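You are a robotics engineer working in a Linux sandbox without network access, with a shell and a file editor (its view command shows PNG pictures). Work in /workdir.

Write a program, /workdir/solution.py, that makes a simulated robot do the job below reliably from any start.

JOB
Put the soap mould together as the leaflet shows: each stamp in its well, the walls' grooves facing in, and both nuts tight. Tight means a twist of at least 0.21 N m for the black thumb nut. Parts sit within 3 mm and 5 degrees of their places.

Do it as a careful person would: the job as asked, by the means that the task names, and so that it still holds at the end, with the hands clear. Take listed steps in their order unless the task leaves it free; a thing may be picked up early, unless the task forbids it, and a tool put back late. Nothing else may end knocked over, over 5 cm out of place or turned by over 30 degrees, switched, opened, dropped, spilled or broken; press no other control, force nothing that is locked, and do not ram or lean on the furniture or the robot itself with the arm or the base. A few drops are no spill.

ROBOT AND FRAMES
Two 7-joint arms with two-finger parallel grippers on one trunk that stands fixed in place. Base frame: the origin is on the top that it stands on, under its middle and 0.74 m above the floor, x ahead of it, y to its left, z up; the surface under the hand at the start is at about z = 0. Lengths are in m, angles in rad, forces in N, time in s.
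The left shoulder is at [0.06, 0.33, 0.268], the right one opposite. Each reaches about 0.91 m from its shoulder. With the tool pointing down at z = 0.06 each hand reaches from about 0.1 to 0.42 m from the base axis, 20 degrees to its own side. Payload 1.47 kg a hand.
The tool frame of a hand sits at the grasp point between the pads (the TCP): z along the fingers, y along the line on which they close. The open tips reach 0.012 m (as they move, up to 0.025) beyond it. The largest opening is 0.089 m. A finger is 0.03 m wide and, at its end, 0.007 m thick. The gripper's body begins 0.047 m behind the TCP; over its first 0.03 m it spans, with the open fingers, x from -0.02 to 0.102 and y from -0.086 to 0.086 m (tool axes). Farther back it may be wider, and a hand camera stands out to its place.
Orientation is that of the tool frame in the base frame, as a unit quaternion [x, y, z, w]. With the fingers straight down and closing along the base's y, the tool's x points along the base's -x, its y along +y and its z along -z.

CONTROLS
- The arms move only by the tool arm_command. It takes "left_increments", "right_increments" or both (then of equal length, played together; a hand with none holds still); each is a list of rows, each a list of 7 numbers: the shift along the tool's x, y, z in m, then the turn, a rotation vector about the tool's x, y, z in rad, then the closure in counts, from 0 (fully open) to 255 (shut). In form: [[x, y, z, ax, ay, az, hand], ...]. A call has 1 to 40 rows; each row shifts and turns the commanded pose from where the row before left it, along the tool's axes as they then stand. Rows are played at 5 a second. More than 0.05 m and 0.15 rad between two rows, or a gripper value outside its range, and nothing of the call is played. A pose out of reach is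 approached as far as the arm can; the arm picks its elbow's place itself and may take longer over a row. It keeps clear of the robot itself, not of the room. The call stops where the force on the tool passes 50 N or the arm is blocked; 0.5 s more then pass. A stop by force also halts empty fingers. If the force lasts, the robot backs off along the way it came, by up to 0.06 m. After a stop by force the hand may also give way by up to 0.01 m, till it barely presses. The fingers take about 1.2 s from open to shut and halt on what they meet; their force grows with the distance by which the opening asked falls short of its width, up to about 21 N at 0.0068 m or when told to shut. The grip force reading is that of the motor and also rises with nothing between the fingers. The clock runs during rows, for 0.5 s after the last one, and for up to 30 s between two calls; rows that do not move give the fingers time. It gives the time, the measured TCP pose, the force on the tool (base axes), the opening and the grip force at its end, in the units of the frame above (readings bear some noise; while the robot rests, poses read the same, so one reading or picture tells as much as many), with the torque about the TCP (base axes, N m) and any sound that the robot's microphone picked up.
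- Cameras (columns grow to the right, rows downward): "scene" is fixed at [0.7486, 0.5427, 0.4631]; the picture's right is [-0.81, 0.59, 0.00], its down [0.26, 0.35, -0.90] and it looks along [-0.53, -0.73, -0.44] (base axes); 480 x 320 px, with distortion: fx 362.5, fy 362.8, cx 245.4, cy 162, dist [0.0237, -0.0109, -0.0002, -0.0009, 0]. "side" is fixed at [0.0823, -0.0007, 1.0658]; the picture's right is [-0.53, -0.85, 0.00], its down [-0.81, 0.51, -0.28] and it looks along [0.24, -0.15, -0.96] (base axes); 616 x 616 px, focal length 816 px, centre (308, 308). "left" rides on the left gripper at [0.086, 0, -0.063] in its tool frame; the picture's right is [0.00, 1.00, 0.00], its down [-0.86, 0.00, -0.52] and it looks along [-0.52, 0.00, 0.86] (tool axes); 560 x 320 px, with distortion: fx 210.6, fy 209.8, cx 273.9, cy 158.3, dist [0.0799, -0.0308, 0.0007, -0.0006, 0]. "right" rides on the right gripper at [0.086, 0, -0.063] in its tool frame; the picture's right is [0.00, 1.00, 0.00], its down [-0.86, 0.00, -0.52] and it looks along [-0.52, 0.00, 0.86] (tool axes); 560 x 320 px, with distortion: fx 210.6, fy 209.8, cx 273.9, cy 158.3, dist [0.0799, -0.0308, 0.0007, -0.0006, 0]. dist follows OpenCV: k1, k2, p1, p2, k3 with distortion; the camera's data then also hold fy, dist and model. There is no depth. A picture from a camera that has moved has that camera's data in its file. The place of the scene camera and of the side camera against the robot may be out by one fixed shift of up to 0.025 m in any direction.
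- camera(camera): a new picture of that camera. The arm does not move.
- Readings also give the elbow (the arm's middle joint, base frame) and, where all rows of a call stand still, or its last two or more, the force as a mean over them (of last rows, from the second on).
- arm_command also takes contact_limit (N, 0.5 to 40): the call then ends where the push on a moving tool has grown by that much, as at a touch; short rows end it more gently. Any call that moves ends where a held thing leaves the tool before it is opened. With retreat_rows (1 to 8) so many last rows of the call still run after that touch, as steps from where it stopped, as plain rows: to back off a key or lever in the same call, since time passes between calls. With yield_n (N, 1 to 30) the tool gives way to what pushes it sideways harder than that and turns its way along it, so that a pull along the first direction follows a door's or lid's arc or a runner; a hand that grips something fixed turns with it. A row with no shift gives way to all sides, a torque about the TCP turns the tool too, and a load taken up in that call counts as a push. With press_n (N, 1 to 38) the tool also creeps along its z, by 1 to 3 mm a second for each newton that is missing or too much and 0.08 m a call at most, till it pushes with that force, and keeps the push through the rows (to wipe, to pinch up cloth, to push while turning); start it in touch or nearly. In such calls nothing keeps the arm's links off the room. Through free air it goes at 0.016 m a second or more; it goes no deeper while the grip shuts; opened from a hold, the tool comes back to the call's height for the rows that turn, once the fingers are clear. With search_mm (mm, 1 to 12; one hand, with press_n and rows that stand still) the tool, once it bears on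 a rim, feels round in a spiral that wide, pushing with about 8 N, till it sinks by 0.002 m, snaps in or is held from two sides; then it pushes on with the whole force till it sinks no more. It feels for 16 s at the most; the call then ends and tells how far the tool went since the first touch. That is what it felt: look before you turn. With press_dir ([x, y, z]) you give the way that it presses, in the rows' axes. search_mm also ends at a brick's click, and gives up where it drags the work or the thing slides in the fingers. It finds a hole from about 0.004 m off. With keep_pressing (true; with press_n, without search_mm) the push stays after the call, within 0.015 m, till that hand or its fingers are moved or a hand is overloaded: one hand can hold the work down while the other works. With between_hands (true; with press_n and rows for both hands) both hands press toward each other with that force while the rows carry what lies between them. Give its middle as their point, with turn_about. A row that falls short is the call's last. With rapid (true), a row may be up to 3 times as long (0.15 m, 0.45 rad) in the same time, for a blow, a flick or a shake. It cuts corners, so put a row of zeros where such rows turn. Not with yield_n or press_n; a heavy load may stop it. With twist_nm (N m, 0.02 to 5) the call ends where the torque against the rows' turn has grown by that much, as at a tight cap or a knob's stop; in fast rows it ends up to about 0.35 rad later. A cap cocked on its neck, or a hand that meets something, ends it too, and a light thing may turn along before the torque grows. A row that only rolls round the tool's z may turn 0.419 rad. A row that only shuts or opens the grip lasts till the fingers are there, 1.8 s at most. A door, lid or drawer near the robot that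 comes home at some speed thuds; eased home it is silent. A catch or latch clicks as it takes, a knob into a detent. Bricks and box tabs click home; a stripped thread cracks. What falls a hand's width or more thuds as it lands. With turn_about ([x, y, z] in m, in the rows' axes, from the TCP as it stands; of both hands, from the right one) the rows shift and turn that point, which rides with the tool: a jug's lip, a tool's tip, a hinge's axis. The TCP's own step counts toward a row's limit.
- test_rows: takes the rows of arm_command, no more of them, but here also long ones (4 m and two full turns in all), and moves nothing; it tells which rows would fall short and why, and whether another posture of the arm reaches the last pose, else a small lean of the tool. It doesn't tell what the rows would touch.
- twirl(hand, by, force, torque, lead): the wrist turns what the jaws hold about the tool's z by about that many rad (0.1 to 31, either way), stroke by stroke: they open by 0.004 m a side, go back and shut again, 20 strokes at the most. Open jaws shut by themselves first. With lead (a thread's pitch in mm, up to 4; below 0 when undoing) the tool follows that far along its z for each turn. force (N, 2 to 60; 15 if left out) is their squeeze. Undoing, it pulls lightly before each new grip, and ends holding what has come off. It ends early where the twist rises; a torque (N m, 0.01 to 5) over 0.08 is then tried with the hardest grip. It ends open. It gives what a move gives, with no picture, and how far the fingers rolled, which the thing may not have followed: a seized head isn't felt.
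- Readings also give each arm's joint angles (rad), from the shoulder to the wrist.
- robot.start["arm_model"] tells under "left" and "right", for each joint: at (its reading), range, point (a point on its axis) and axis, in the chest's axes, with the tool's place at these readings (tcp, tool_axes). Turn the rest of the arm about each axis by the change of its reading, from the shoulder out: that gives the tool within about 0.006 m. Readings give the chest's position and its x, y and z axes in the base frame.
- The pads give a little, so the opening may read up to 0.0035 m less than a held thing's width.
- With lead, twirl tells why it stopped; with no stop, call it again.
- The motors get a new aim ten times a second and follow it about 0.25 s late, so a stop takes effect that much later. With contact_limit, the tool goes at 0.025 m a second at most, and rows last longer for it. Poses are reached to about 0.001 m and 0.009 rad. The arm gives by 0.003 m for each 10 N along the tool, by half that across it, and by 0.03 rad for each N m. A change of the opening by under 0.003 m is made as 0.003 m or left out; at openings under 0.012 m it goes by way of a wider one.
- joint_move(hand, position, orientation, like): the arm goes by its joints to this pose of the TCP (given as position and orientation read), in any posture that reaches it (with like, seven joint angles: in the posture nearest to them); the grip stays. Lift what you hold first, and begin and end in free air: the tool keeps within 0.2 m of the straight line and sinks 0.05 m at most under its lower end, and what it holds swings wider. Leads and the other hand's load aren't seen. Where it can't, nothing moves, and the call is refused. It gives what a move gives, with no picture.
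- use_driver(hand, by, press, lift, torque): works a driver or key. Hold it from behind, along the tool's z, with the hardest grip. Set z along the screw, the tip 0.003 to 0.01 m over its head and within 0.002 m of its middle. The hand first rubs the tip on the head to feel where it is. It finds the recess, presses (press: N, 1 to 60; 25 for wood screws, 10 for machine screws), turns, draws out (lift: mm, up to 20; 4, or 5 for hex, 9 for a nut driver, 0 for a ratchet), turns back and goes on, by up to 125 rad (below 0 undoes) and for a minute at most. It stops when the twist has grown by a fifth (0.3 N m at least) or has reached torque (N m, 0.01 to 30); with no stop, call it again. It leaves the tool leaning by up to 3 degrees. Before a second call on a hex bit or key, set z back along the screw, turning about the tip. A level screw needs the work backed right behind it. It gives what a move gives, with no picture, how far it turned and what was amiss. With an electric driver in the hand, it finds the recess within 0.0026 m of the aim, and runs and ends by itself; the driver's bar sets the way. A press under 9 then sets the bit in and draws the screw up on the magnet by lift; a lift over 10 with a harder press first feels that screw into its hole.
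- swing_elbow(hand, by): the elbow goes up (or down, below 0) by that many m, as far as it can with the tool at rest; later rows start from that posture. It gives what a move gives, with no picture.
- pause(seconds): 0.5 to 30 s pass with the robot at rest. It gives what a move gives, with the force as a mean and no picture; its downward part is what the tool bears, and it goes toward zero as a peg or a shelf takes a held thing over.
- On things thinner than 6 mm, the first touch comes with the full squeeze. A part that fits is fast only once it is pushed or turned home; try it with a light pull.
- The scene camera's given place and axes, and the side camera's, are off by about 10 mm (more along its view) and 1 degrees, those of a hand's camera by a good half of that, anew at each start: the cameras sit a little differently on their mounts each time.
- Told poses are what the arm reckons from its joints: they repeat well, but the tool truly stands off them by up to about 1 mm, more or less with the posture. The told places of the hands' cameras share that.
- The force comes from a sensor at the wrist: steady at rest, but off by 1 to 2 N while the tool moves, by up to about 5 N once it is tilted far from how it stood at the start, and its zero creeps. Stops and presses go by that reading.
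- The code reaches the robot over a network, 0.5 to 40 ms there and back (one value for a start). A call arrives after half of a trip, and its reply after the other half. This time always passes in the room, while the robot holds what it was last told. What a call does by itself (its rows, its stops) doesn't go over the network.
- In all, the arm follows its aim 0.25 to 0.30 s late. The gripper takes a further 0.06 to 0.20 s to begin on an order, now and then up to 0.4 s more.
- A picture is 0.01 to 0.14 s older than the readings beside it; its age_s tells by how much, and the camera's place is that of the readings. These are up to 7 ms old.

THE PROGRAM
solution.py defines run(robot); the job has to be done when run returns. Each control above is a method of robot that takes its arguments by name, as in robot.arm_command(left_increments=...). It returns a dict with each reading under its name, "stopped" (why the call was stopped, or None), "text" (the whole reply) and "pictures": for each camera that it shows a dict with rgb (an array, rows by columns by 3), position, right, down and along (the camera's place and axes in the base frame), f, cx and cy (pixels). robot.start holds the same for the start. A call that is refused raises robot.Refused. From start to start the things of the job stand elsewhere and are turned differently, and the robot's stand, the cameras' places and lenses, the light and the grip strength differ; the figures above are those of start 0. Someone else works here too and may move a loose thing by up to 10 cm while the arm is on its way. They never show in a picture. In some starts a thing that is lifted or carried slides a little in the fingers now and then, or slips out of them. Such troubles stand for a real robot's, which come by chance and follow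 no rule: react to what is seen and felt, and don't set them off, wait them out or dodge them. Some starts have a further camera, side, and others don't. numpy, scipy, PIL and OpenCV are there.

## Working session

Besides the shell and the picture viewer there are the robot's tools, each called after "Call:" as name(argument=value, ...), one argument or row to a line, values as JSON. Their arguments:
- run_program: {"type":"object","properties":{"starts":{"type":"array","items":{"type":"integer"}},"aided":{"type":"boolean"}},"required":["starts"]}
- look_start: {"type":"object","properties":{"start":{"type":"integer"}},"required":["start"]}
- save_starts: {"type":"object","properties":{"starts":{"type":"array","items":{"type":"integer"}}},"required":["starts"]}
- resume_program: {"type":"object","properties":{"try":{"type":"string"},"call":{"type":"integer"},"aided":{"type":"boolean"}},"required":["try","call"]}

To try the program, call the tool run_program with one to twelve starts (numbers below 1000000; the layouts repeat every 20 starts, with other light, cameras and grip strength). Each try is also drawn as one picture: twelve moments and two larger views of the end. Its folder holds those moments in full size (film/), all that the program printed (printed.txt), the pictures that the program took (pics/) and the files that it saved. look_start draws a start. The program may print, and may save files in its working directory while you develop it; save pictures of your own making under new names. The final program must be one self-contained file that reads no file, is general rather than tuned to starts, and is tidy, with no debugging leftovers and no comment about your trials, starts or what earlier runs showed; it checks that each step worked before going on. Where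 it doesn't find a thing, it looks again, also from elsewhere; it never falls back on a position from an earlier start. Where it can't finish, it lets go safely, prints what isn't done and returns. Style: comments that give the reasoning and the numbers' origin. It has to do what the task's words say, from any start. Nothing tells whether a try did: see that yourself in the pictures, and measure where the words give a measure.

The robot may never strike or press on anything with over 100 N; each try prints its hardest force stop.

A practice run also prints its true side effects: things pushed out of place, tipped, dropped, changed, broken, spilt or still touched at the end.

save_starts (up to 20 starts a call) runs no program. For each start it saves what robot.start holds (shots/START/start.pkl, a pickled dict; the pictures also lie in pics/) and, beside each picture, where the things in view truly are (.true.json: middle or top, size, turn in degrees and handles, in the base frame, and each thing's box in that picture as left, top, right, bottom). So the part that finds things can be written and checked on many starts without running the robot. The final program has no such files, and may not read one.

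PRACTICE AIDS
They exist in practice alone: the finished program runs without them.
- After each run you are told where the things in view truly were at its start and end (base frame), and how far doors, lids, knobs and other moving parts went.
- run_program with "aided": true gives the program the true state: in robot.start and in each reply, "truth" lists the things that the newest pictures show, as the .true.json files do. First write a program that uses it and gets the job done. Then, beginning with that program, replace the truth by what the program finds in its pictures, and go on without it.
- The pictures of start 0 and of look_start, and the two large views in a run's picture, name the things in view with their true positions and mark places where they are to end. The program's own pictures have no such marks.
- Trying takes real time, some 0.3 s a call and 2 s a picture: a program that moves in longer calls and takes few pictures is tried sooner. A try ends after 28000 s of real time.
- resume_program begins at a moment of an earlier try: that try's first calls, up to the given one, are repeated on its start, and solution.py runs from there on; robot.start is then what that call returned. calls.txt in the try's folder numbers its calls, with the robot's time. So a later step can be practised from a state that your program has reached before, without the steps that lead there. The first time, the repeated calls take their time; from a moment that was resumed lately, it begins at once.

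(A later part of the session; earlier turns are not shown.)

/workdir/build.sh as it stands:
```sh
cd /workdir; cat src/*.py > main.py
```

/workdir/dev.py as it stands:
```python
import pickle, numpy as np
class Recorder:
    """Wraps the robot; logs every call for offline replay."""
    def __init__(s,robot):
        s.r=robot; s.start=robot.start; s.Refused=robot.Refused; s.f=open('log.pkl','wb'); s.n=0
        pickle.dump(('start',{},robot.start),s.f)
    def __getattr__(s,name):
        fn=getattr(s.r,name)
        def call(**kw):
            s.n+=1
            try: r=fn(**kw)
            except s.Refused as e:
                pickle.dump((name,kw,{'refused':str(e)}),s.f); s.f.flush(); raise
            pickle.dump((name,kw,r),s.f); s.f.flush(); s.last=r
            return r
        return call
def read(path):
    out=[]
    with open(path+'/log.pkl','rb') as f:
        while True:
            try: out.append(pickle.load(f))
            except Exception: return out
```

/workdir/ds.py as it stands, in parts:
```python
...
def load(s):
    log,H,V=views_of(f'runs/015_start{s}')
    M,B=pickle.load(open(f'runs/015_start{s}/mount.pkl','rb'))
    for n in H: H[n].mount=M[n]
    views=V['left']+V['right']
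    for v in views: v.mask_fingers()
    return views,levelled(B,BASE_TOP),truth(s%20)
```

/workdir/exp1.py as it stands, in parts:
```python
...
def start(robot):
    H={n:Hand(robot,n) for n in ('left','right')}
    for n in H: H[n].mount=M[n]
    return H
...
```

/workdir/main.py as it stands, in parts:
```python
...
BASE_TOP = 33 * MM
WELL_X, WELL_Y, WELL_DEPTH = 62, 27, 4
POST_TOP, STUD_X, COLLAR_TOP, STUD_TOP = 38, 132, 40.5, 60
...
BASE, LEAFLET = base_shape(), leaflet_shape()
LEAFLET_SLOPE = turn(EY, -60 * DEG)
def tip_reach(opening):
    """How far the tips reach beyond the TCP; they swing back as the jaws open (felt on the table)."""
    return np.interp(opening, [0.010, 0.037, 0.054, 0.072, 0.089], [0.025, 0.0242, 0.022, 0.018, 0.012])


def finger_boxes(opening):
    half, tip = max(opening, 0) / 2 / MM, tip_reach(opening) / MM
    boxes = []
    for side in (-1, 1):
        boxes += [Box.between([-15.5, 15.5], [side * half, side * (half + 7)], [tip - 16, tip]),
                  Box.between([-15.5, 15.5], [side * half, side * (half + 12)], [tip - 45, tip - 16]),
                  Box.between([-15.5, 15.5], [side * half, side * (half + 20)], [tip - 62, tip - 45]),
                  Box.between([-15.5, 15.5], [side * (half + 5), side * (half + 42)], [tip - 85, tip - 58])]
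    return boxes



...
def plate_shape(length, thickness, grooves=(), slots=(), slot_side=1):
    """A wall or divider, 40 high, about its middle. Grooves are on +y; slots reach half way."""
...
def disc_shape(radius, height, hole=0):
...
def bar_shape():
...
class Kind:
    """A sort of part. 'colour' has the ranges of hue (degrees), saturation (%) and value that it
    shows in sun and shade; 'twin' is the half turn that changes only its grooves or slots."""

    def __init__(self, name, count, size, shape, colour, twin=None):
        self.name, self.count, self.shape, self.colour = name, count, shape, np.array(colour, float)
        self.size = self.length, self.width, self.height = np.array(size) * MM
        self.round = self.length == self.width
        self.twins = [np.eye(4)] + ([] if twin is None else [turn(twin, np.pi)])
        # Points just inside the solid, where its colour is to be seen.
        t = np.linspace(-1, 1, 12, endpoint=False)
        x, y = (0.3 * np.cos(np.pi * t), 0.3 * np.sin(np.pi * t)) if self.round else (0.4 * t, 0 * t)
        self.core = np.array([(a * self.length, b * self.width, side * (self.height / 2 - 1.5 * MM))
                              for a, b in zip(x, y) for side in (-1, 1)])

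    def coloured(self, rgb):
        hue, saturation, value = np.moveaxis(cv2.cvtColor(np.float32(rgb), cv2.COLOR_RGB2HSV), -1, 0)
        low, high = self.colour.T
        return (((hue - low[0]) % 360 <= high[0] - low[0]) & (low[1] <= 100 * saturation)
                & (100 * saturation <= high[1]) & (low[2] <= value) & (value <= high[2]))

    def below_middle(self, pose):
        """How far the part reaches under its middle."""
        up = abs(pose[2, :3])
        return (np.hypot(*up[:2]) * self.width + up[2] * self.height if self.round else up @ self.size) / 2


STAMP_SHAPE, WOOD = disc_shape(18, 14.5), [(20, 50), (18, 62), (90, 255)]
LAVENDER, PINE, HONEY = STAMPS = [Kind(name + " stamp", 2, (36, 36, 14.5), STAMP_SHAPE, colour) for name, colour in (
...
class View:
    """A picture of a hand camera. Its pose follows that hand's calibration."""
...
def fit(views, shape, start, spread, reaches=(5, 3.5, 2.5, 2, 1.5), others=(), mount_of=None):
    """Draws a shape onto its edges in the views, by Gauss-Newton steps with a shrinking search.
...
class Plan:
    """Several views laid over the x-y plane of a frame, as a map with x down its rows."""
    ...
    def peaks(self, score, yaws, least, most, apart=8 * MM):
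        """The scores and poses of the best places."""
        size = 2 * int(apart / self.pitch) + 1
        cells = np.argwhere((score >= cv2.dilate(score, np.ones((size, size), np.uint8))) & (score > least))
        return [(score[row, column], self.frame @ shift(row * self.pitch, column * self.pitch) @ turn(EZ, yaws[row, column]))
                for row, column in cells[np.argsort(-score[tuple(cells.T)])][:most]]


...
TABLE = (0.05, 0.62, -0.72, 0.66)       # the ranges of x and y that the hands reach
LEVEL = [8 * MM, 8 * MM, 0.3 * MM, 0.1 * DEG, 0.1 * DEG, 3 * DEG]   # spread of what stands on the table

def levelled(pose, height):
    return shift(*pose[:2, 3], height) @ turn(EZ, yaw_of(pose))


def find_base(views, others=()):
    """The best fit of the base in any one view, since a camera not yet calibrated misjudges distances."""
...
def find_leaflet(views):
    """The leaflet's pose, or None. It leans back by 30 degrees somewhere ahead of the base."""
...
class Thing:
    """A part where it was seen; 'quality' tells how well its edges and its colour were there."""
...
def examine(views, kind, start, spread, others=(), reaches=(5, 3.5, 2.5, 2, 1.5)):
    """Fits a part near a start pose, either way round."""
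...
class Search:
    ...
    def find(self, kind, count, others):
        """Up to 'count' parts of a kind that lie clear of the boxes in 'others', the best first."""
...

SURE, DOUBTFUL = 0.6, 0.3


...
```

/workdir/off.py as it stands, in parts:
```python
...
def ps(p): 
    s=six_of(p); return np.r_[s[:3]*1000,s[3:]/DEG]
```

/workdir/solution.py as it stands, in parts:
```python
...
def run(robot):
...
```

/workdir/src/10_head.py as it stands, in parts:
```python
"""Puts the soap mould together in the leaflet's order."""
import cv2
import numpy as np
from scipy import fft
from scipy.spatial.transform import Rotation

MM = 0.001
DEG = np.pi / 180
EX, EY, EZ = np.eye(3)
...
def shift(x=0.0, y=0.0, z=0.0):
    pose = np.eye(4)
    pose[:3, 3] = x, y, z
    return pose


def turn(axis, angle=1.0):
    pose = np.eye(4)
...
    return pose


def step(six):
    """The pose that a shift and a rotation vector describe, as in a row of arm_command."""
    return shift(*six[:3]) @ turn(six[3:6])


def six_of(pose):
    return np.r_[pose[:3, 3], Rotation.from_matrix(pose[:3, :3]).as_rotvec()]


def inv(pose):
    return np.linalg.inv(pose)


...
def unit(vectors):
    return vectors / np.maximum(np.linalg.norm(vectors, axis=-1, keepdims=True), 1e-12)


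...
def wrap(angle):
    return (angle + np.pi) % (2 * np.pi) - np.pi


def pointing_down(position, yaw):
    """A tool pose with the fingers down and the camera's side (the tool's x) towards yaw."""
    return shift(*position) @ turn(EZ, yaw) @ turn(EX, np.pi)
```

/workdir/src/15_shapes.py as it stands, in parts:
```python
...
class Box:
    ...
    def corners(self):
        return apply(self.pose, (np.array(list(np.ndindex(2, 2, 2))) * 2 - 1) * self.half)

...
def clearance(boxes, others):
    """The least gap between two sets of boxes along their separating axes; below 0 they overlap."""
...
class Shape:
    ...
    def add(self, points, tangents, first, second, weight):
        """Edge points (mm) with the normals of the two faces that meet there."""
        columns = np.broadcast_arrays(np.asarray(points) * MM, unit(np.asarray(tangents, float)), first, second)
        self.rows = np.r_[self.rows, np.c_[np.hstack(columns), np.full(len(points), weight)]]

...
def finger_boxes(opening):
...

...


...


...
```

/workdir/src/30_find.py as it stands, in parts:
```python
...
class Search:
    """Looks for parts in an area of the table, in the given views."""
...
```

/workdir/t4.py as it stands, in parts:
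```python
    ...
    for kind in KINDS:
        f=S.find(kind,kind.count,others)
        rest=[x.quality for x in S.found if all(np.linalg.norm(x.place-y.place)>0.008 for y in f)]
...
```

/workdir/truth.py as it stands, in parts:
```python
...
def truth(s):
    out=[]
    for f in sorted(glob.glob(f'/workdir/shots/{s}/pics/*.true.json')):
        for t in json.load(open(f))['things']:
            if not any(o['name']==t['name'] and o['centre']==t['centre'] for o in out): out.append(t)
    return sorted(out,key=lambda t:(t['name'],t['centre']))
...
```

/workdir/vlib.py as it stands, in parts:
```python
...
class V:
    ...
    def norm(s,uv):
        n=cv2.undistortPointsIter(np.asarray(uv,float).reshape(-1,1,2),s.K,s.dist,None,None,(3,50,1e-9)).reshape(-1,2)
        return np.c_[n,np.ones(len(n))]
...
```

```bash
cd /workdir
python - <<'E'
s=open('src/15_shapes.py').read()
s+='''

def gripper_boxes(opening):
    """The fingers, the camera on its arm, the gripper's body and the wrist, in the tool's frame."""
    return finger_boxes(opening) + [Box.between([15, 103], [-15, 15], [-80, -47]),
                                    Box.between([-38, 38], [-50, 50], [-150, -60]),
                                    Box.between([-45, 45], [-45, 45], [-290, -150])]


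def moved(boxes, pose):
    return [box.moved(pose) for box in boxes]


def lowest(boxes):
    return min(box.pose[2, 3] - abs(box.pose[2, :3]) @ box.half for box in boxes)
'''
open('src/15_shapes.py','w').write(s)
s=open('src/10_head.py').read()
s=s.replace('''    pose = np.eye(4)
    pose[:3, :3] = Rotation.from_rotvec(np.asarray(axis, float) * angle).as_matrix()
''','''    pose = np.eye(4)
    pose[:3, :3] = cv2.Rodrigues(np.asarray(axis, float) * angle)[0]
''')
open('src/10_head.py','w').write(s)
E
cat > src/50_hand.py <<'E'


# --------------------------------------------------------------------------------------
# Moving a hand
# --------------------------------------------------------------------------------------

CAMERA_IN_TOOL = np.array([[0.0, -0.8563, -0.5164, 0.086],
                           [1.0, 0.0, 0.0, 0.0],
                           [0.0, -0.5164, 0.8563, -0.063],
                           [0.0, 0.0, 0.0, 1.0]])
COUNTS = [255, 225, 200, 150, 100, 50, 0]                       # closure against opening, as read
OPENINGS = [0.0, 0.0101, 0.0187, 0.0367, 0.0538, 0.0722, 0.0889]
WIDE = OPENINGS[-1]
SAFE = 0.125            # above the studs with the nuts on them, the tallest things but the leaflet
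ELBOW_OUT = 0.40        # the forearm stands 0.11 out from the elbow, and furniture may be near


class Mishap(Exception):
    """A step did not work out; the part is looked for anew and the step is tried again."""


def raised(pose, height):
    return shift(z=height) @ pose


def tilt_of(tool):
    return np.arccos(np.clip(-tool[2, 2], -1, 1))


def looking(at, yaw, lean, distance):
    """The tool pose that has a point in the middle of its picture. A lean raises the camera's side."""
    pose = pointing_down([0, 0, 0], yaw) @ turn(EY, lean)
    camera = pose @ CAMERA_IN_TOOL
    return shift(*(np.asarray(at) - distance * camera[:3, 2] - camera[:3, 3])) @ pose


class Arm:
    """The joints of one arm. Left to itself, the arm swings its elbow out as the tool turns and
    does not mind the room, so long ways are gone by the joints, in postures chosen here."""

    def __init__(self, start, name):
        model = start["arm_model"][name]
        self.at, self.range, self.axes = (np.array(model[key], float) for key in ("at", "range", "axis"))
        self.points = np.array(model["point"]) + start["chest position"]
        self.tool = shift(*np.add(model["tcp"], start["chest position"]))
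        self.tool[:3, :3] = Rotation.from_matrix(np.transpose(model["tool_axes"])).as_matrix()
        self.shoulder = self.points[0]
        self.side = np.sign(self.shoulder[1])
        # Elbow and wrist keep off their stops and off the straight line, so that rows can go on from there.
        self.range += [0.12, -0.12]
        self.range[3], self.range[5, 0] = (0.25, 3.02), 0.12

    def bearing(self, point):
        return np.arctan2(*(point[:2] - self.shoulder[:2])[::-1])

    def radius(self, point):
        return np.linalg.norm(point[:2] - self.shoulder[:2])

    def outside(self, point, radius):
        """The point, moved away from the shoulder's axis if it is nearer than that."""
        return point + (point - self.shoulder) * [1, 1, 0] * max(0, radius / self.radius(point) - 1)

    def links(self, joints):
        """The joints' points and axes and the tool's pose at these angles."""
        motion, points, axes = np.eye(4), [], []
        for point, axis, angle in zip(self.points, self.axes, joints - self.at):
            points.append(motion[:3, :3] @ point + motion[:3, 3])
            axes.append(motion[:3, :3] @ axis)
            joint = turn(axis, angle)
            joint[:3, 3] = point - joint[:3, :3] @ point
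            motion = motion @ joint
        return np.array(points), np.array(axes), motion @ self.tool

    def solve(self, pose, joints):
        """Newton steps to a pose with the third joint held; gives the angles or None."""
        joints, free = np.array(joints, float), [0, 1, 3, 4, 5, 6]
        for _ in range(25):
            points, axes, tool = self.links(joints)
            error = np.r_[pose[:3, 3] - tool[:3, 3], cv2.Rodrigues(pose[:3, :3] @ tool[:3, :3].T)[0].ravel()]
            if abs(error).max() < 1e-3:
                joints = wrap(joints)
                return joints if ((self.range[:, 0] < joints) & (joints < self.range[:, 1])).all() else None
            rates = np.c_[np.cross(axes, tool[:3, 3] - points), axes][free]
            change = np.linalg.solve(rates @ rates.T + 1e-4 * np.eye(6), rates @ error)
            joints[free] += change / max(1, abs(change).max() / 0.6)
        return None

    def elbow_out(self, joints):
        return self.side * self.links(joints)[0][3, 1]

    def posture(self, pose):
        """The angles for a pose with the elbow as upright as it may be, or None."""
        bearing = self.bearing(pose[:3, 3] - 0.2 * pose[:3, 2])
        wrist = wrap(bearing - np.arctan2(pose[0, 1], -pose[1, 1]))
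        for swivel in (0, 0.35, -0.35, 0.7, -0.7, 1.05, -1.05):
            joints = self.solve(pose, [bearing, -0.2, swivel, 2.0, 0, 1.3, wrist])
            # Inwards the camera's pole stands between the arms.
            if joints is not None and 0.16 < self.elbow_out(joints) < ELBOW_OUT:
                return joints
        return None

    def route(self, begin, end, boxes, obstacles, splits=3):
        """Postures that lead from one to another, going straight in the joints, or None."""
        way = [begin + t * (end - begin) for t in np.linspace(0, 1, 13)]
        tools = [self.links(joints)[2] for joints in way]
        swept = [moved(boxes, tool) for tool in tools]
        # Nowhere on the way may things be much worse than they are at its ends.
        margins = np.array([(lowest(some) - SAFE + 0.01, clearance(some, obstacles) - 0.015,
                             ELBOW_OUT + 0.015 - self.elbow_out(joints)) for some, joints in zip(swept, way)])
        if (margins >= np.minimum(0, np.minimum(margins[0], margins[-1]) - 2 * MM)).all():
            return [end]
        for lift in (0.03, 0.09) if splits else ():
            middle = tools[6].copy()
            middle[:3, 3] = self.outside((tools[0][:3, 3] + tools[-1][:3, 3]) / 2, 0.27) + lift * EZ
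            between = self.posture(middle)
            first = between is not None and self.route(begin, between, boxes, obstacles, splits - 1)
            second = first and self.route(between, end, boxes, obstacles, splits - 1)
            if second:
                return first + second
        return None


class Hand(Arm):
    """An arm at work. Rows count from the commanded pose, so that is tracked as 'aim'."""

    def __init__(self, robot, name):
        super().__init__(robot.start, name)
        self.robot, self.name = robot, name
        self.closure = 0
        self.mount = np.eye(4)      # where the camera truly sits, against where it is told to
        self.load = None            # the kind of part in the fingers, with its pose in the tool's frame as 'held'
        self.held = None
        self.note(robot.start)
        self.aim = self.pose.copy()

    def note(self, reply):
        self.reply = reply
        self.pose = shift(*reply[self.name + "_position"])
        self.pose[:3, :3] = Rotation.from_quat(reply[self.name + "_orientation"]).as_matrix()
        self.joints = np.array(reply[self.name + "_joint angles"])
        self.opening = reply[self.name + "_opening"]
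        self.force = np.array(reply[self.name + "_ft_force"])
        self.torque = np.array(reply[self.name + "_wrist_torque"])
        return reply

    def check_load(self):
        if self.load and self.opening < 0.5 * self.load.width:
            kind, self.load = self.load, None
            raise Mishap(f"the {kind.name} slipped out of the fingers")

    def boxes(self):
        return gripper_boxes(self.opening) + (moved(self.load.shape.boxes, self.held) if self.load else [])

    def over(self, tool):
        """The pose above this one at which the hand and its load are at a safe height."""
        return raised(tool, max(0, SAFE - lowest(moved(self.boxes(), tool))))

    def line(self, target, pace):
        way, spin = target[:3, 3] - self.aim[:3, 3], six_of(inv(self.aim) @ target)[3:]
        count = int(np.ceil(max(np.linalg.norm(way) / pace, np.linalg.norm(spin) / 0.12, 1) - 1e-6))
        return [shift(*(t * way)) @ self.aim @ turn(spin, t) for t in np.arange(1, count + 1) / count]

    def rows(self, poses):
        steps = [[*map(float, six_of(inv(a) @ b)), self.closure] for a, b in zip([self.aim] + poses, poses)]
        return {self.name + "_increments": steps}

    def play(self, poses, **options):
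        """Runs through the poses; tells whether it got to the end."""
        for first in range(0, len(poses), 40):
            part = poses[first:first + 40]
            reply = self.note(self.robot.arm_command(**self.rows(part), **options))
            done = not reply["stopped"] and "hand out of reach" not in reply["text"]
            if "row's line" in (reply["stopped"] or ""):
                ends = [self.aim] + part
                line = [a @ step(t * six_of(inv(a) @ b)) for a, b in zip(ends, part) for t in np.linspace(0, 1, 11)]
                self.aim = min(line, key=lambda pose: np.linalg.norm(pose[:3, 3] - self.pose[:3, 3]))
            else:
                self.aim = part[-1] if done else self.pose.copy()
            self.check_load()
            if not done:
                return False
        return True

    def move(self, target, pace=0.03, settle=0, **options):
        """Goes straight. The arm needs two rows at rest to settle for a picture."""
        return self.play(self.line(target, pace) + [target] * settle, **options)

    def reaches(self, target):
        return "every row is in reach" in self.robot.test_rows(**self.rows(self.line(target, 0.03)))["text"]

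    def rise(self):
        if lowest(moved(self.boxes(), self.aim)) < SAFE - 5 * MM:
            self.move(self.over(self.aim))

    def travel(self, target, obstacles):
        """Goes to a pose by way of a safe height."""
        self.rise()
        end = self.posture(target)
        route = end is not None and self.route(self.joints, end, self.boxes(), obstacles)
        if not route:
            raise Mishap(f"the {self.name} hand has no way to {target[:3, 3].round(2)}")
        for joints in route:
            pose = target if joints is end else self.links(joints)[2]
            try:
                reply = self.note(self.robot.joint_move(
                    hand=self.name, position=pose[:3, 3].tolist(), like=joints.tolist(),
                    orientation=Rotation.from_matrix(pose[:3, :3]).as_quat().tolist()))
            except self.robot.Refused as refusal:
                raise Mishap(f"the {self.name} hand may not go to {pose[:3, 3].round(2)}: {refusal}")
            self.aim = self.pose.copy() if reply["stopped"] else pose
            self.check_load()
            if reply["stopped"]:
                raise Mishap(f"the {self.name} hand was stopped: {reply['stopped']}")

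    def open_to(self, width):
        self.load = None
        self.closure = int(round(np.interp(width, OPENINGS, COUNTS)))
        self.play([self.aim])

    def look(self):
        return View(self.robot.camera(camera=self.name)["pictures"][self.name], self)
E
sh build.sh; python - <<'E'
from off import *
import pickle
st=pickle.load(open('shots/0/start.pkl','rb')); print(list(st.keys()))
log=dev.read('runs/015_start23'); st=log[0][2]
A=Arm(st,'right'); e=[]
for n,kw,r in log:
    if 'right_position' in r:
        p,a,T=A.links(np.array(r['right_joint angles'])); e.append(np.r_[np.linalg.norm(T[:3,3]-r['right_position']),np.linalg.norm(p[3]-r['right_elbow'])]*1000)
print('fk err',np.max(e,0))
t=time.time()
for z in (0.03,0.17):
  for r in (0.13,0.16,0.18,0.2,0.22,0.25,0.3,0.45,0.6,0.66,0.69,0.72):
    line=''
    for b in (-30,0,40):
        for w,l in ((0,0),(90,0),(120,25),(90,25),(0,-20)):
            q=A.posture(pointing_down([0.06+r*np.cos(b*DEG),-0.33+r*np.sin(b*DEG),z],(b+w)*DEG)@turn(EY,l*DEG))
            line+='   --   ' if q is None else f"{q[2]:4.1f}/{q[3]:.1f}"
        line+=' |'
    print(z,f'{r:.2f}',line)
print(time.time()-t)
for s in range(20):
    st=pickle.load(open(f'shots/{s}/start.pkl','rb')); line=f'{s}'
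    for n in ('left','right'):
        A=Arm(st,n); q=np.array(st[n+'_joint angles']); T=A.links(q)[2]
        q1=A.solve(raised(T,max(0,0.33-T[2,3])),q)
        if q1 is None: q1=q
        e=A.posture(pointing_down([0.27,0.44*A.side,0.36],0))
        way=[q1+t*(e-q1) for t in np.linspace(0,1,13)]
        line+=f" | {np.array(st[n+'_position'])} elbow {A.elbow_out(q):.2f}->{max(A.elbow_out(j) for j in way):.2f} low {min(lowest(moved(gripper_boxes(WIDE),A.links(j)[2])) for j in way):.2f} out {max((A.side*b.corners()[:,1]).max() for j in way for b in moved(gripper_boxes(WIDE),A.links(j)[2])):.2f}"
    print(line)
E
```

```text
['stopped', 'text', 't', 'left_position', 'left_orientation', 'left_ft_force', 'left_wrist_torque', 'left_opening', 'left_finger_force', 'left_joint angles', 'left_elbow', 'right_position', 'right_orientation', 'right_ft_force', 'right_wrist_torque', 'right_opening', 'right_finger_force', 'right_joint angles', 'right_elbow', 'chest position', 'chest axes', 'pictures', 'arm_model']
fk err [0.99 1.02]
0.03 0.13    --      --      --      --      --    |   --      --      --      --      --    |   --      --      --      --      --    |
0.03 0.16    --      --      --      --    0.7/3.0 |   --      --      --      --    0.7/3.0 |   --      --      --      --    0.7/3.0 |
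0.03 0.18    --      --    0.0/3.0   --    0.0/3.0 |   --      --    0.0/3.0   --    0.0/3.0 |   --      --    0.0/3.0   --    0.0/3.0 |
0.03 0.20    --      --    0.0/2.9 1.0/3.0 0.0/2.9 |   --      --    0.0/2.9 1.0/3.0 0.0/2.9 |   --      --    0.0/2.9 1.0/3.0 0.0/2.9 |
0.03 0.22    --      --    0.0/2.9 0.0/3.0 0.0/2.8 |   --      --    0.0/2.9 0.0/3.0 0.0/2.8 |   --      --    0.0/2.9 0.0/3.0 0.0/2.8 |
0.03 0.25  0.4/3.0 0.4/3.0 0.0/2.8 0.0/2.9 0.0/2.7 | 0.4/3.0 0.4/3.0 0.0/2.8 0.0/2.9 0.0/2.7 | 0.4/3.0 0.4/3.0 0.0/2.8 0.0/2.9 0.0/2.7 |
0.03 0.30  0.0/2.9 0.0/2.9 0.0/2.6 0.0/2.7 0.0/2.5 | 0.0/2.9 0.0/2.9 0.0/2.6 0.0/2.7 0.0/2.5 | 0.0/2.9 0.0/2.9 0.0/2.6 0.0/2.7 0.0/2.5 |
0.03 0.45  0.0/2.3 0.0/2.3-0.7/2.0-0.4/2.2-0.4/2.0 | 0.0/2.3 0.0/2.3 0.0/2.1 0.0/2.2 0.0/2.0 | 0.0/2.3 0.0/2.3 0.0/2.1 0.0/2.2 0.0/2.0 |
0.03 0.60 -0.7/1.6-0.7/1.6-1.0/1.2-1.0/1.5-1.0/1.0 | 0.0/1.7 0.0/1.7 0.0/1.3 0.0/1.6 0.0/1.1 | 0.0/1.7 0.0/1.7 0.0/1.3 0.0/1.6 0.4/1.1 |
0.03 0.66 -0.7/1.3-0.7/1.3   --      --      --    | 0.0/1.3 0.0/1.3 0.0/0.6 0.0/1.2   --    | 0.0/1.3 0.0/1.3 0.0/0.6 0.0/1.2   --    |
0.03 0.69 -1.0/1.0-1.0/1.0   --      --      --    | 0.0/1.1 0.0/1.1   --    0.0/1.0   --    | 0.4/1.1 0.4/1.1   --    0.0/1.0   --    |
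0.03 0.72    --      --      --      --      --    | 0.0/0.7 0.0/0.7   --      --      --    | 0.7/0.6 0.7/0.6   --      --      --    |
0.17 0.13    --      --   -0.4/2.9   --    0.0/2.9 |   --      --    0.0/2.9   --    0.0/2.9 |   --      --    0.0/2.9 0.4/3.0 0.4/2.9 |
0.17 0.16 -0.4/3.0-0.4/3.0 0.0/2.9-0.4/3.0 0.0/2.8 |   --    0.4/3.0 0.0/2.9 0.0/3.0 0.0/2.8 | 0.4/3.0 0.4/3.0 0.0/2.9 0.0/3.0 0.4/2.8 |
0.17 0.18  0.0/3.0 0.0/3.0 0.0/2.8-0.4/3.0 0.0/2.8 | 0.0/3.0 0.0/3.0 0.0/2.8 0.0/2.9 0.0/2.8 | 0.4/3.0 0.4/3.0 0.0/2.8 0.0/2.9 0.4/2.8 |
0.17 0.20  0.0/3.0 0.0/3.0 0.0/2.8 0.0/2.9 0.0/2.7 | 0.0/3.0 0.0/3.0 0.0/2.8 0.0/2.9 0.0/2.7 | 0.4/2.9 0.4/2.9 0.0/2.8 0.0/2.9 0.4/2.7 |
0.17 0.22  0.0/2.9 0.0/2.9 0.0/2.7 0.0/2.9 0.0/2.7 | 0.0/2.9 0.0/2.9 0.0/2.7 0.0/2.9 0.0/2.7 | 0.4/2.9 0.4/2.9 0.0/2.7 0.0/2.9 0.0/2.7 |
0.17 0.25  0.0/2.8 0.0/2.8 0.0/2.6 0.0/2.8 0.0/2.6 | 0.0/2.8 0.0/2.8 0.0/2.6 0.0/2.8 0.0/2.6 | 0.4/2.8 0.4/2.8 0.0/2.6 0.0/2.8 0.0/2.6 |
0.17 0.30  0.0/2.7 0.0/2.7 0.0/2.5 0.0/2.7 0.0/2.4 | 0.0/2.7 0.0/2.7 0.0/2.5 0.0/2.7 0.0/2.4 | 0.0/2.7 0.0/2.7 0.0/2.5 0.0/2.7 0.0/2.4 |
0.17 0.45  0.0/2.2 0.0/2.2-0.4/2.0 0.0/2.2 0.0/1.8 | 0.0/2.2 0.0/2.2 0.0/2.0 0.0/2.2 0.0/1.8 | 0.0/2.2 0.0/2.2 0.0/2.0 0.0/2.2 0.0/1.8 |
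0.17 0.60 -0.4/1.6-0.4/1.6   --   -0.7/1.5   --    | 0.0/1.6 0.0/1.6 0.0/1.2 0.0/1.5 0.0/0.8 | 0.0/1.6 0.0/1.6 0.0/1.2 0.0/1.5 0.0/0.8 |
0.17 0.66 -0.7/1.1-0.7/1.1   --      --      --    | 0.0/1.2 0.0/1.2   --    0.0/1.1   --    | 0.0/1.2 0.0/1.2   --    0.0/1.1   --    |
0.17 0.69    --      --      --      --      --    | 0.0/0.9 0.0/0.9   --    0.0/0.8   --    | 0.0/0.9 0.0/0.9   --    0.0/0.8   --    |
0.17 0.72    --      --      --      --      --    |   --      --      --      --      --    |   --      --      --      --      --    |
2.1476616859436035
0 | [ 0.46 -0.07  0.23] elbow 0.24->0.33 low 0.32 out 0.53 | [ 0.38 -0.46  0.35] elbow 0.22->0.25 low 0.34 out 0.55
1 | [0.46 0.04 0.23] elbow 0.29->0.33 low 0.32 out 0.53 | [ 0.42 -0.48  0.3 ] elbow 0.25->0.25 low 0.32 out 0.57
2 | [0.51 0.05 0.35] elbow 0.29->0.32 low 0.34 out 0.53 | [ 0.39 -0.4   0.35] elbow 0.21->0.25 low 0.34 out 0.53
3 | [0.36 0.16 0.34] elbow 0.42->0.42 low 0.32 out 0.53 | [ 0.42 -0.2   0.27] elbow 0.46->0.48 low 0.32 out 0.53
4 | [0.53 0.08 0.35] elbow 0.29->0.32 low 0.34 out 0.53 | [ 0.44 -0.37  0.27] elbow 0.23->0.25 low 0.32 out 0.53
5 | [0.44 0.14 0.28] elbow 0.35->0.37 low 0.32 out 0.53 | [ 0.38 -0.27  0.36] elbow 0.51->0.51 low 0.35 out 0.53
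6 | [0.37 0.12 0.36] elbow 0.39->0.40 low 0.35 out 0.53 | [ 0.34 -0.19  0.36] elbow 0.45->0.45 low 0.35 out 0.53
7 | [0.38 0.09 0.35] elbow 0.36->0.37 low 0.33 out 0.53 | [ 0.38 -0.27  0.34] elbow 0.51->0.51 low 0.32 out 0.53
8 | [0.36 0.15 0.36] elbow 0.42->0.42 low 0.35 out 0.53 | [ 0.42 -0.2   0.31] elbow 0.46->0.46 low 0.32 out 0.53
9 | [0.45 0.12 0.27] elbow 0.33->0.35 low 0.32 out 0.53 | [ 0.4  -0.24  0.28] elbow 0.50->0.51 low 0.32 out 0.53
10 | [0.38 0.11 0.35] elbow 0.37->0.38 low 0.34 out 0.53 | [ 0.41 -0.21  0.28] elbow 0.47->0.48 low 0.32 out 0.53
11 | [0.46 0.01 0.33] elbow 0.28->0.33 low 0.32 out 0.53 | [ 0.45 -0.37  0.26] elbow 0.24->0.25 low 0.32 out 0.53
12 | [0.45 0.11 0.27] elbow 0.32->0.34 low 0.32 out 0.53 | [ 0.38 -0.26  0.32] elbow 0.51->0.51 low 0.32 out 0.53
13 | [0.45 0.1  0.28] elbow 0.31->0.33 low 0.32 out 0.53 | [ 0.44 -0.26  0.33] elbow 0.52->0.52 low 0.32 out 0.53
14 | [0.51 0.02 0.34] elbow 0.28->0.32 low 0.32 out 0.53 | [ 0.4  -0.42  0.28] elbow 0.21->0.25 low 0.32 out 0.53
15 | [0.38 0.07 0.34] elbow 0.34->0.36 low 0.33 out 0.53 | [ 0.41 -0.21  0.3 ] elbow 0.47->0.48 low 0.32 out 0.53
16 | [0.46 0.07 0.23] elbow 0.30->0.33 low 0.32 out 0.53 | [ 0.42 -0.33  0.3 ] elbow 0.48->0.49 low 0.32 out 0.53
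17 | [ 0.39 -0.03  0.3 ] elbow 0.28->0.34 low 0.32 out 0.53 | [ 0.39 -0.36  0.33] elbow 0.19->0.25 low 0.32 out 0.53
18 | [0.39 0.07 0.35] elbow 0.34->0.36 low 0.33 out 0.53 | [ 0.43 -0.28  0.32] elbow 0.53->0.54 low 0.32 out 0.53
19 | [0.53 0.08 0.35] elbow 0.29->0.32 low 0.34 out 0.53 | [ 0.4  -0.45  0.34] elbow 0.23->0.25 low 0.33 out 0.54
```

```bash
cd /workdir
python - <<'E'
import dev
log=dev.read('runs/014_start0')
for i,(n,kw,r) in enumerate(log):
    if n=='twirl': print(i,kw,{k:v for k,v in r.items() if k not in('pictures','text') and not k.startswith('left') and 'chest' not in k}); print(r['text'][:600]); break
E
python - <<'E'
s=open('/workdir/src/50_hand.py').read()
s=s.replace("(0.25, 3.02), 0.12","(0.25, 3.12), 0.12")
s=s.replace('''    def posture(self, pose):
        """The angles for a pose with the elbow as upright as it may be, or None."""
        bearing = self.bearing(pose[:3, 3] - 0.2 * pose[:3, 2])
        wrist = wrap(bearing - np.arctan2(pose[0, 1], -pose[1, 1]))
        for swivel in (0, 0.35, -0.35, 0.7, -0.7, 1.05, -1.05):
            joints = self.solve(pose, [bearing, -0.2, swivel, 2.0, 0, 1.3, wrist])
''','''    def wrist_turn(self, pose):
        """About the last joint's angle: the way out from the shoulder against the camera's side."""
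        sideways = pose[:3, 0] + np.cross(EZ, pose[:3, 1])
        return wrap(self.bearing(pose[:3, 3]) - np.arctan2(sideways[1], sideways[0]))

    def posture(self, pose, like=None):
        """The angles for a pose, with the elbow as in 'like' or as upright as may be; else None."""
        bearing = self.bearing(pose[:3, 3] - 0.2 * pose[:3, 2])
        guesses = [[bearing, -0.2, swivel, 2.0, 0, 1.3, self.wrist_turn(pose)]
                   for swivel in (0, 0.35, -0.35, 0.7, -0.7, 1.05, -1.05)]
        for guess in guesses if like is None else [like] + guesses:
            joints = self.solve(pose, guess)
''')
s=s.replace('''    def travel(self, target, obstacles):''','''    def travel(self, target, obstacles, like=None):''').replace("end = self.posture(target)\n","end = self.posture(target, like)\n")
open('/workdir/src/50_hand.py','w').write(s)
E
python -c "
import numpy as np,sys
sys.path.insert(0,'/workdir')
import subprocess; subprocess.run('sh /workdir/build.sh',shell=True)
from main import *
p=pointing_down([0,0,0],0.5); print(p[:3,0],np.cross(EZ,p[:3,1]))"
```

```text
3 {'hand': 'right', 'by': 3, 'lead': 1.25, 'torque': 0.3} {'stopped': None, 't': 332.9, 'right_position': [0.3721, -0.2865, 0.1171], 'right_orientation': [-0.074, 0.997, 0.002, 0.0], 'right_ft_force': [0.1, 0.4, 0.0], 'right_mean force': [-0.45, -0.14, 0.89], 'right_wrist_torque': [-0.06, 0.01, 0.01], 'right_opening': 0.0445, 'right_finger_force': 0.0, 'right_joint angles': [-0.466, -0.424, 0.628, 2.73, 0.353, 0.794, 2.859], 'right_elbow': [0.001, -0.266, 0.553], 'fingers rolled': 3.002, 'strokes': 2}
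t: 332.9
left_position: [0.2995, 0.4988, 0.3286]
left_orientation: [1.0, 0.001, 0.003, 0.001]
left_ft_force: [0.0, -0.1, -0.6]
left_mean force: [0.07, -0.07, -0.3]
left_wrist_torque: [0.01, 0.01, 0.01]
left_opening: 0.014
left_finger_force: 0.1
left_joint angles: [-0.187, -0.677, -0.298, 2.311, -0.182, 1.484, -0.405]
left_elbow: [-0.0849, 0.3179, 0.528]
right_position: [0.3721, -0.2865, 0.1171]
right_orientation: [-0.074, 0.997, 0.002, 0.0]
right_ft_force: [0.1, 0.4, 0.0]
right_mean force: [-0.45, -0.14, 0.89]
right_wrist_torque: [-0.06, 0.01, 0.01]
right_opening: 0.0445
right_finger_force: 0.
[0.87758256 0.47942554 0.        ] [ 0.87758256  0.47942554 -0.        ]
```

```bash
cd /workdir && python - <<'E'
s=open('src/16_parts.py').read()
s=s.replace('''    """A sort of part. 'colour' has the ranges of hue (degrees), saturation (%) and value that it
    shows in sun and shade; 'twin' is the half turn that changes only its grooves or slots."""

    def __init__(self, name, count, size, shape, colour, twin=None):
        self.name, self.count, self.shape, self.colour = name, count, shape, np.array(colour, float)
        self.size = self.length, self.width, self.height = np.array(size) * MM
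        self.round = self.length == self.width
        self.twins = [np.eye(4)] + ([] if twin is None else [turn(twin, np.pi)])
''','''    """A sort of part, with its frame in its middle.

    'colour' has the ranges of hue (degrees), saturation (%) and value that it shows in light and
    shade. A half turn about an axis in 'same' changes nothing, one about 'twin' only its grooves
    or slots. Its 'seats' are x, y, z and yaw on the base; it meets its guides 'entry' above them.
    """

    def __init__(self, name, size, shape, colour, seats, entry, same=(), twin=None):
        self.name, self.shape, self.colour, self.entry = name, shape, np.array(colour, float), entry * MM
        self.size = self.length, self.width, self.height = np.array(size) * MM
        self.seats = [shift(x * MM, y * MM, z * MM) @ turn(EZ, yaw * DEG) for x, y, z, yaw in seats]
        self.round = self.length == self.width
        self.twins = [np.eye(4)] + ([] if twin is None else [turn(twin, np.pi)])
        self.alike = [np.eye(4)] + [turn(axis, np.pi) for axis in same]
        if self.round:
            self.alike = [flip @ turn(EZ, yaw * DEG) for flip in self.alike for yaw in range(0, 360, 15)]
''')
a=s.index('STAMP_SHAPE, WOOD')
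s=s[:a]+'''def stamp_kind(name, colour, x):
    seats = [(x, side * WELL_Y, 14.5 / 2 - WELL_DEPTH, 0) for side in (-1, 1)]
    return Kind(name + " stamp", (36, 36, 14.5), disc_shape(18, 14.5), colour, seats, WELL_DEPTH)


# The leaflet has the lavender stamps on the left, the pine in the middle and the honey on the right.
STAMPS = [stamp_kind("lavender", [(250, 345), (20, 70), (30, 255)], -WELL_X),
          stamp_kind("pine", [(70, 160), (26, 85), (20, 190)], 0),
          stamp_kind("honey", [(32, 56), (60, 100), (70, 255)], WELL_X)]
WOOD = [(20, 50), (18, 62), (90, 255)]
LONG_WALL = Kind("long wall", (180, 10, 40), plate_shape(180, 10, grooves=(-31, 31)), WOOD,
                 [(0, -57, 20, 0), (0, 57, 20, 180)], POST_TOP, same=[EY], twin=EZ)
SHORT_WALL = Kind("short wall", (102, 10, 40), plate_shape(102, 10, grooves=(0,)), WOOD,
                  [(96, 0, 20, 90), (-96, 0, 20, -90)], POST_TOP, same=[EY], twin=EZ)
LONG_DIVIDER = Kind("long divider", (189, 4, 40), plate_shape(189, 4, slots=(-31, 31)), [(0, 360), (0, 24), (90, 255)],
                    [(0, 0, 20, 0)], 40, same=[EZ], twin=EX)
CROSS_DIVIDER = Kind("cross divider", (111, 4, 40), plate_shape(111, 4, slots=(0,), slot_side=-1),
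                     [(195, 235), (22, 85), (40, 255)], [(31, 0, 20, 90), (-31, 0, 20, 90)], 40, same=[EZ], twin=EX)
BAR = Kind("clamp bar", (290, 14, 12), bar_shape(), [(-15, 11), (28, 100), (50, 255)],
           [(0, 0, 46, 0)], STUD_TOP - 40, same=[EX, EY, EZ])
NUT = Kind("thumb nut", (30, 30, 17), disc_shape(14.5, 17, 3.8), [(0, 360), (0, 42), (0, 125)],
           [(side * STUD_X, 0, 52 + 17 / 2, 0) for side in (-1, 1)], STUD_TOP - 52, same=[EX])
KINDS = STAMPS + [LONG_WALL, SHORT_WALL, LONG_DIVIDER, CROSS_DIVIDER, BAR, NUT]     # in the leaflet's order
'''
open('src/16_parts.py','w').write(s)
s=open('src/15_shapes.py').read()
s=s.replace("WELL_X, WELL_Y, WELL_DEPTH = 62, 27, 4","WELL_X, WELL_Y, WELL_DEPTH = 62, 27, 5")
open('src/15_shapes.py','w').write(s)
s=open('src/10_head.py').read()
s=s.replace('import cv2\n','from functools import cache\n\nimport cv2\n')
open('src/10_head.py','w').write(s)
s=open('t4.py').read().replace('kind.count','len(kind.seats)'); open('t4.py','w').write(s)
E
cat > src/55_grips.py <<'E'


# --------------------------------------------------------------------------------------
# Choosing grips
# --------------------------------------------------------------------------------------

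class Grip:
    """A way to hold a part: the tool's pose in the part's frame and the width between the pads."""

    def __init__(self, tips, width, cost, straight):
        self.tool, self.width, self.cost, self.straight = tips @ shift(z=-tip_reach(width)), width, cost, straight


@cache
def grips_of(kind):
    """Every grip that is worth a try. Leaning about the closing line takes the wrist away from the
    shoulder for parts close to it; grips off the middle dodge neighbours."""
    grips, down = [], turn(EX, np.pi)
    if kind.round:
        # A stamp stands 9.5 mm out of its well, and the tips have to stay above the base.
        depths = np.array([13, 9, 6] if kind is NUT else [8, 6, 4.5]) * MM
        for face in [np.eye(4)] if kind is NUT else [np.eye(4), down]:
            for lean in np.array([0, 12, -12, 24, -24, 36, -36, 50, -50, 70, -70, 90]) * DEG:
                for rank, depth in enumerate(depths):
                    past = (depth - kind.height / 2) * np.cos(lean) + (6 * MM if abs(lean) > 60 * DEG else 0)
                    # Sideways, the low corner of a leaning finger comes nearer to the middle.
                    for aside in {0, 8 * MM * np.sign(lean)}:
                        grips.append(Grip(face @ down @ turn(EY, lean) @ shift(aside, 0, past), kind.width,
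                                          rank ** 2 + abs(lean) + 40 * abs(aside), lean == 0))
        return grips
    end = kind.length / 2 - 10 * MM
    offsets = [x for x in np.array([0, 14, 27, 40, 55]) * MM if x < end - 5 * MM] + [end] * (kind is not BAR)
    for quarter in range(4):
        width, height = (kind.height, kind.width) if quarter % 2 else (kind.width, kind.height)
        for rank, depth in enumerate(min(18 * MM, height - 1.2 * MM) * np.array([1, 0.72])):
            for offset in {side * x for x in offsets for side in (-1, 1)}:
                for lean in np.array([0, 10, -10, 20, -20, 30, -30]) * DEG:
                    for yaw in (0, np.pi):
                        tips = (turn(EX, quarter * np.pi / 2) @ shift(offset, 0, height / 2 - depth)
                                @ turn(EZ, yaw) @ down @ turn(EY, lean))
                        grips.append(Grip(tips, width, 1.5 * rank + (offset / 0.03) ** 2 + abs(lean), lean == 0))
    return grips


class Hold:
    """A hand at a part: the tool's pose, the arm's posture, how wide the fingers open there, and a cost."""

    def __init__(self, hand, grip, tool, opening, cost, joints=None):
        self.hand, self.grip, self.tool, self.opening, self.cost, self.joints = hand, grip, tool, opening, cost, joints


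class Site:
    """Where a part is to be taken or left: the poses it may have there and what stands around.

    'gaps' are the gaps between pad and part to try for the open fingers, the widest first.
    """

    def __init__(self, kind, poses, obstacles, floor, gaps, barred=(), costs=None, steepest=42 * DEG):
        self.kind, self.floor, self.gaps, self.barred, self.steepest = kind, floor, gaps, barred, steepest
        self.poses = np.array([pose @ alike for pose in poses for alike in kind.alike])
        self.costs = np.repeat(costs or [0] * len(poses), len(kind.alike))
        place = poses[0][:3, 3]
        self.obstacles = [box for box in obstacles
                          if np.linalg.norm((box.pose[:3, 3] - place)[:2]) < np.linalg.norm(box.half) + 0.3]

    def tools(self, grip):
        """The tool's poses for a grip that come from above, with the cost of their slant."""
        tools = self.poses @ grip.tool
        tilts, slopes = np.arccos(np.clip(-tools[:, 2, 2], -1, 1)), np.arcsin(abs(tools[:, 2, 1]).clip(0, 1))
        good = (tilts < self.steepest) & (slopes < (9 if self.kind.round else 32) * DEG)
        return list(zip(tools[good], (self.costs + (tilts / (20 * DEG)) ** 2 + (slopes / (6 * DEG)) ** 2 * self.kind.round)[good]))

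    def least(self, grip):
        return min((cost for _, cost in self.tools(grip)), default=np.inf)

    def hold(self, hand, grip, limit=np.inf):
        """The cheapest hold with a grip that is free and in reach, or None."""
        holds = []
        for tool, cost in self.tools(grip):
            if cost > limit or lowest(moved(finger_boxes(grip.width), tool)) < self.floor or any(
                    name == hand.name and np.linalg.norm(six_of(inv(bad) @ tool) * [1, 1, 1, 0.05, 0.05, 0.05]) < 8 * MM
                    for name, bad in self.barred):
                continue
            cost += (hand.wrist_turn(tool) / 2.4) ** 4
            # Things that are not looked for, as the bin, are up to 0.07 high.
            cost += (max(0, 0.075 - lowest([CAMERA_BOX.moved(tool)])) / 0.02) ** 2
            for gap in self.gaps:
                opening = max(grip.width + 2 * gap, 0.0135)   # narrower openings are reached by way of a wider one
                room = clearance(moved(gripper_boxes(opening), tool), self.obstacles)
                if room > 1.2 * MM:
                    holds.append(Hold(hand, grip, tool, opening, cost + (5 * MM / min(room, gap + MM, 0.012)) ** 2))
                if room > gap:
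                    break
        for hold in sorted((hold for hold in holds if hold.cost < limit), key=lambda hold: hold.cost):
            hold.joints = hand.posture(hold.tool)
            above = raised(hold.tool, SAFE + self.kind.height - lowest(moved(finger_boxes(grip.width), hold.tool)) - 0.018)
            if hold.joints is not None and hand.posture(above, hold.joints) is not None:
                hold.cost += 2 * abs(hold.joints[2]) + (max(0, hold.joints[3] - 2.95) / 0.12) ** 2
                return hold
        return None


def direct_way(hands, grips, source, target):
    """The cheapest pair of holds that takes a part from one site to another in one grip, or None."""
    best, limit = None, np.inf
    for least, grip in sorted(((grip.cost + source.least(grip) + target.least(grip), grip) for grip in grips),
                              key=lambda pair: pair[0]):
        for hand in hands:
            if least + 1 >= limit:
                return best
            take = source.hold(hand, grip, limit - grip.cost)
            leave = take and target.hold(hand, grip, limit - grip.cost - take.cost)
            if leave and grip.cost + take.cost + leave.cost < limit:
                best, limit = (take, leave), grip.cost + take.cost + leave.cost
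    return best


def best_holds(hand, grips, site, most):
    holds = []
    for grip in sorted(grips, key=lambda grip: grip.cost + site.least(grip)):
        if len(holds) < most and np.isfinite(site.least(grip)):
            holds += filter(None, [site.hold(hand, grip)])
    return holds


def meeting(first, second):
    """A pose for a part, midway between the arms, at which each hand can have its tool pose on it."""
    (_, left), (_, right) = sorted((first, second), key=lambda pair: -pair[0].side)
    across = unit(right[:3, 2] - left[:3, 2])
    upright = np.eye(4)
    upright[:3, :3] = Rotation.align_vectors([EY], [across])[0].as_matrix()
    poses = [shift(0.36, 0, 0.23) @ turn(EY, angle * DEG) @ upright for angle in range(0, 360, 15)]
    # The hands should come from above and have their cameras turned away from the arms.
    for pose in sorted(poses, key=lambda pose: (pose @ (left + right))[2, 2] - 0.2 * (pose @ (left + right))[0, 0])[:8]:
        if all(hand.posture(pose @ tool @ shift(z=back)) is not None for hand, tool in (first, second) for back in (0, -0.07)):
            return pose
    return None


def handover_way(hands, grips, source, target):
    """For a part that lies on its side or upside down: a hold to take it, a grip for the other hand
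    from the side that is to be up, and the part's pose as it changes hands. None if there is none."""
    kind, options = source.kind, []
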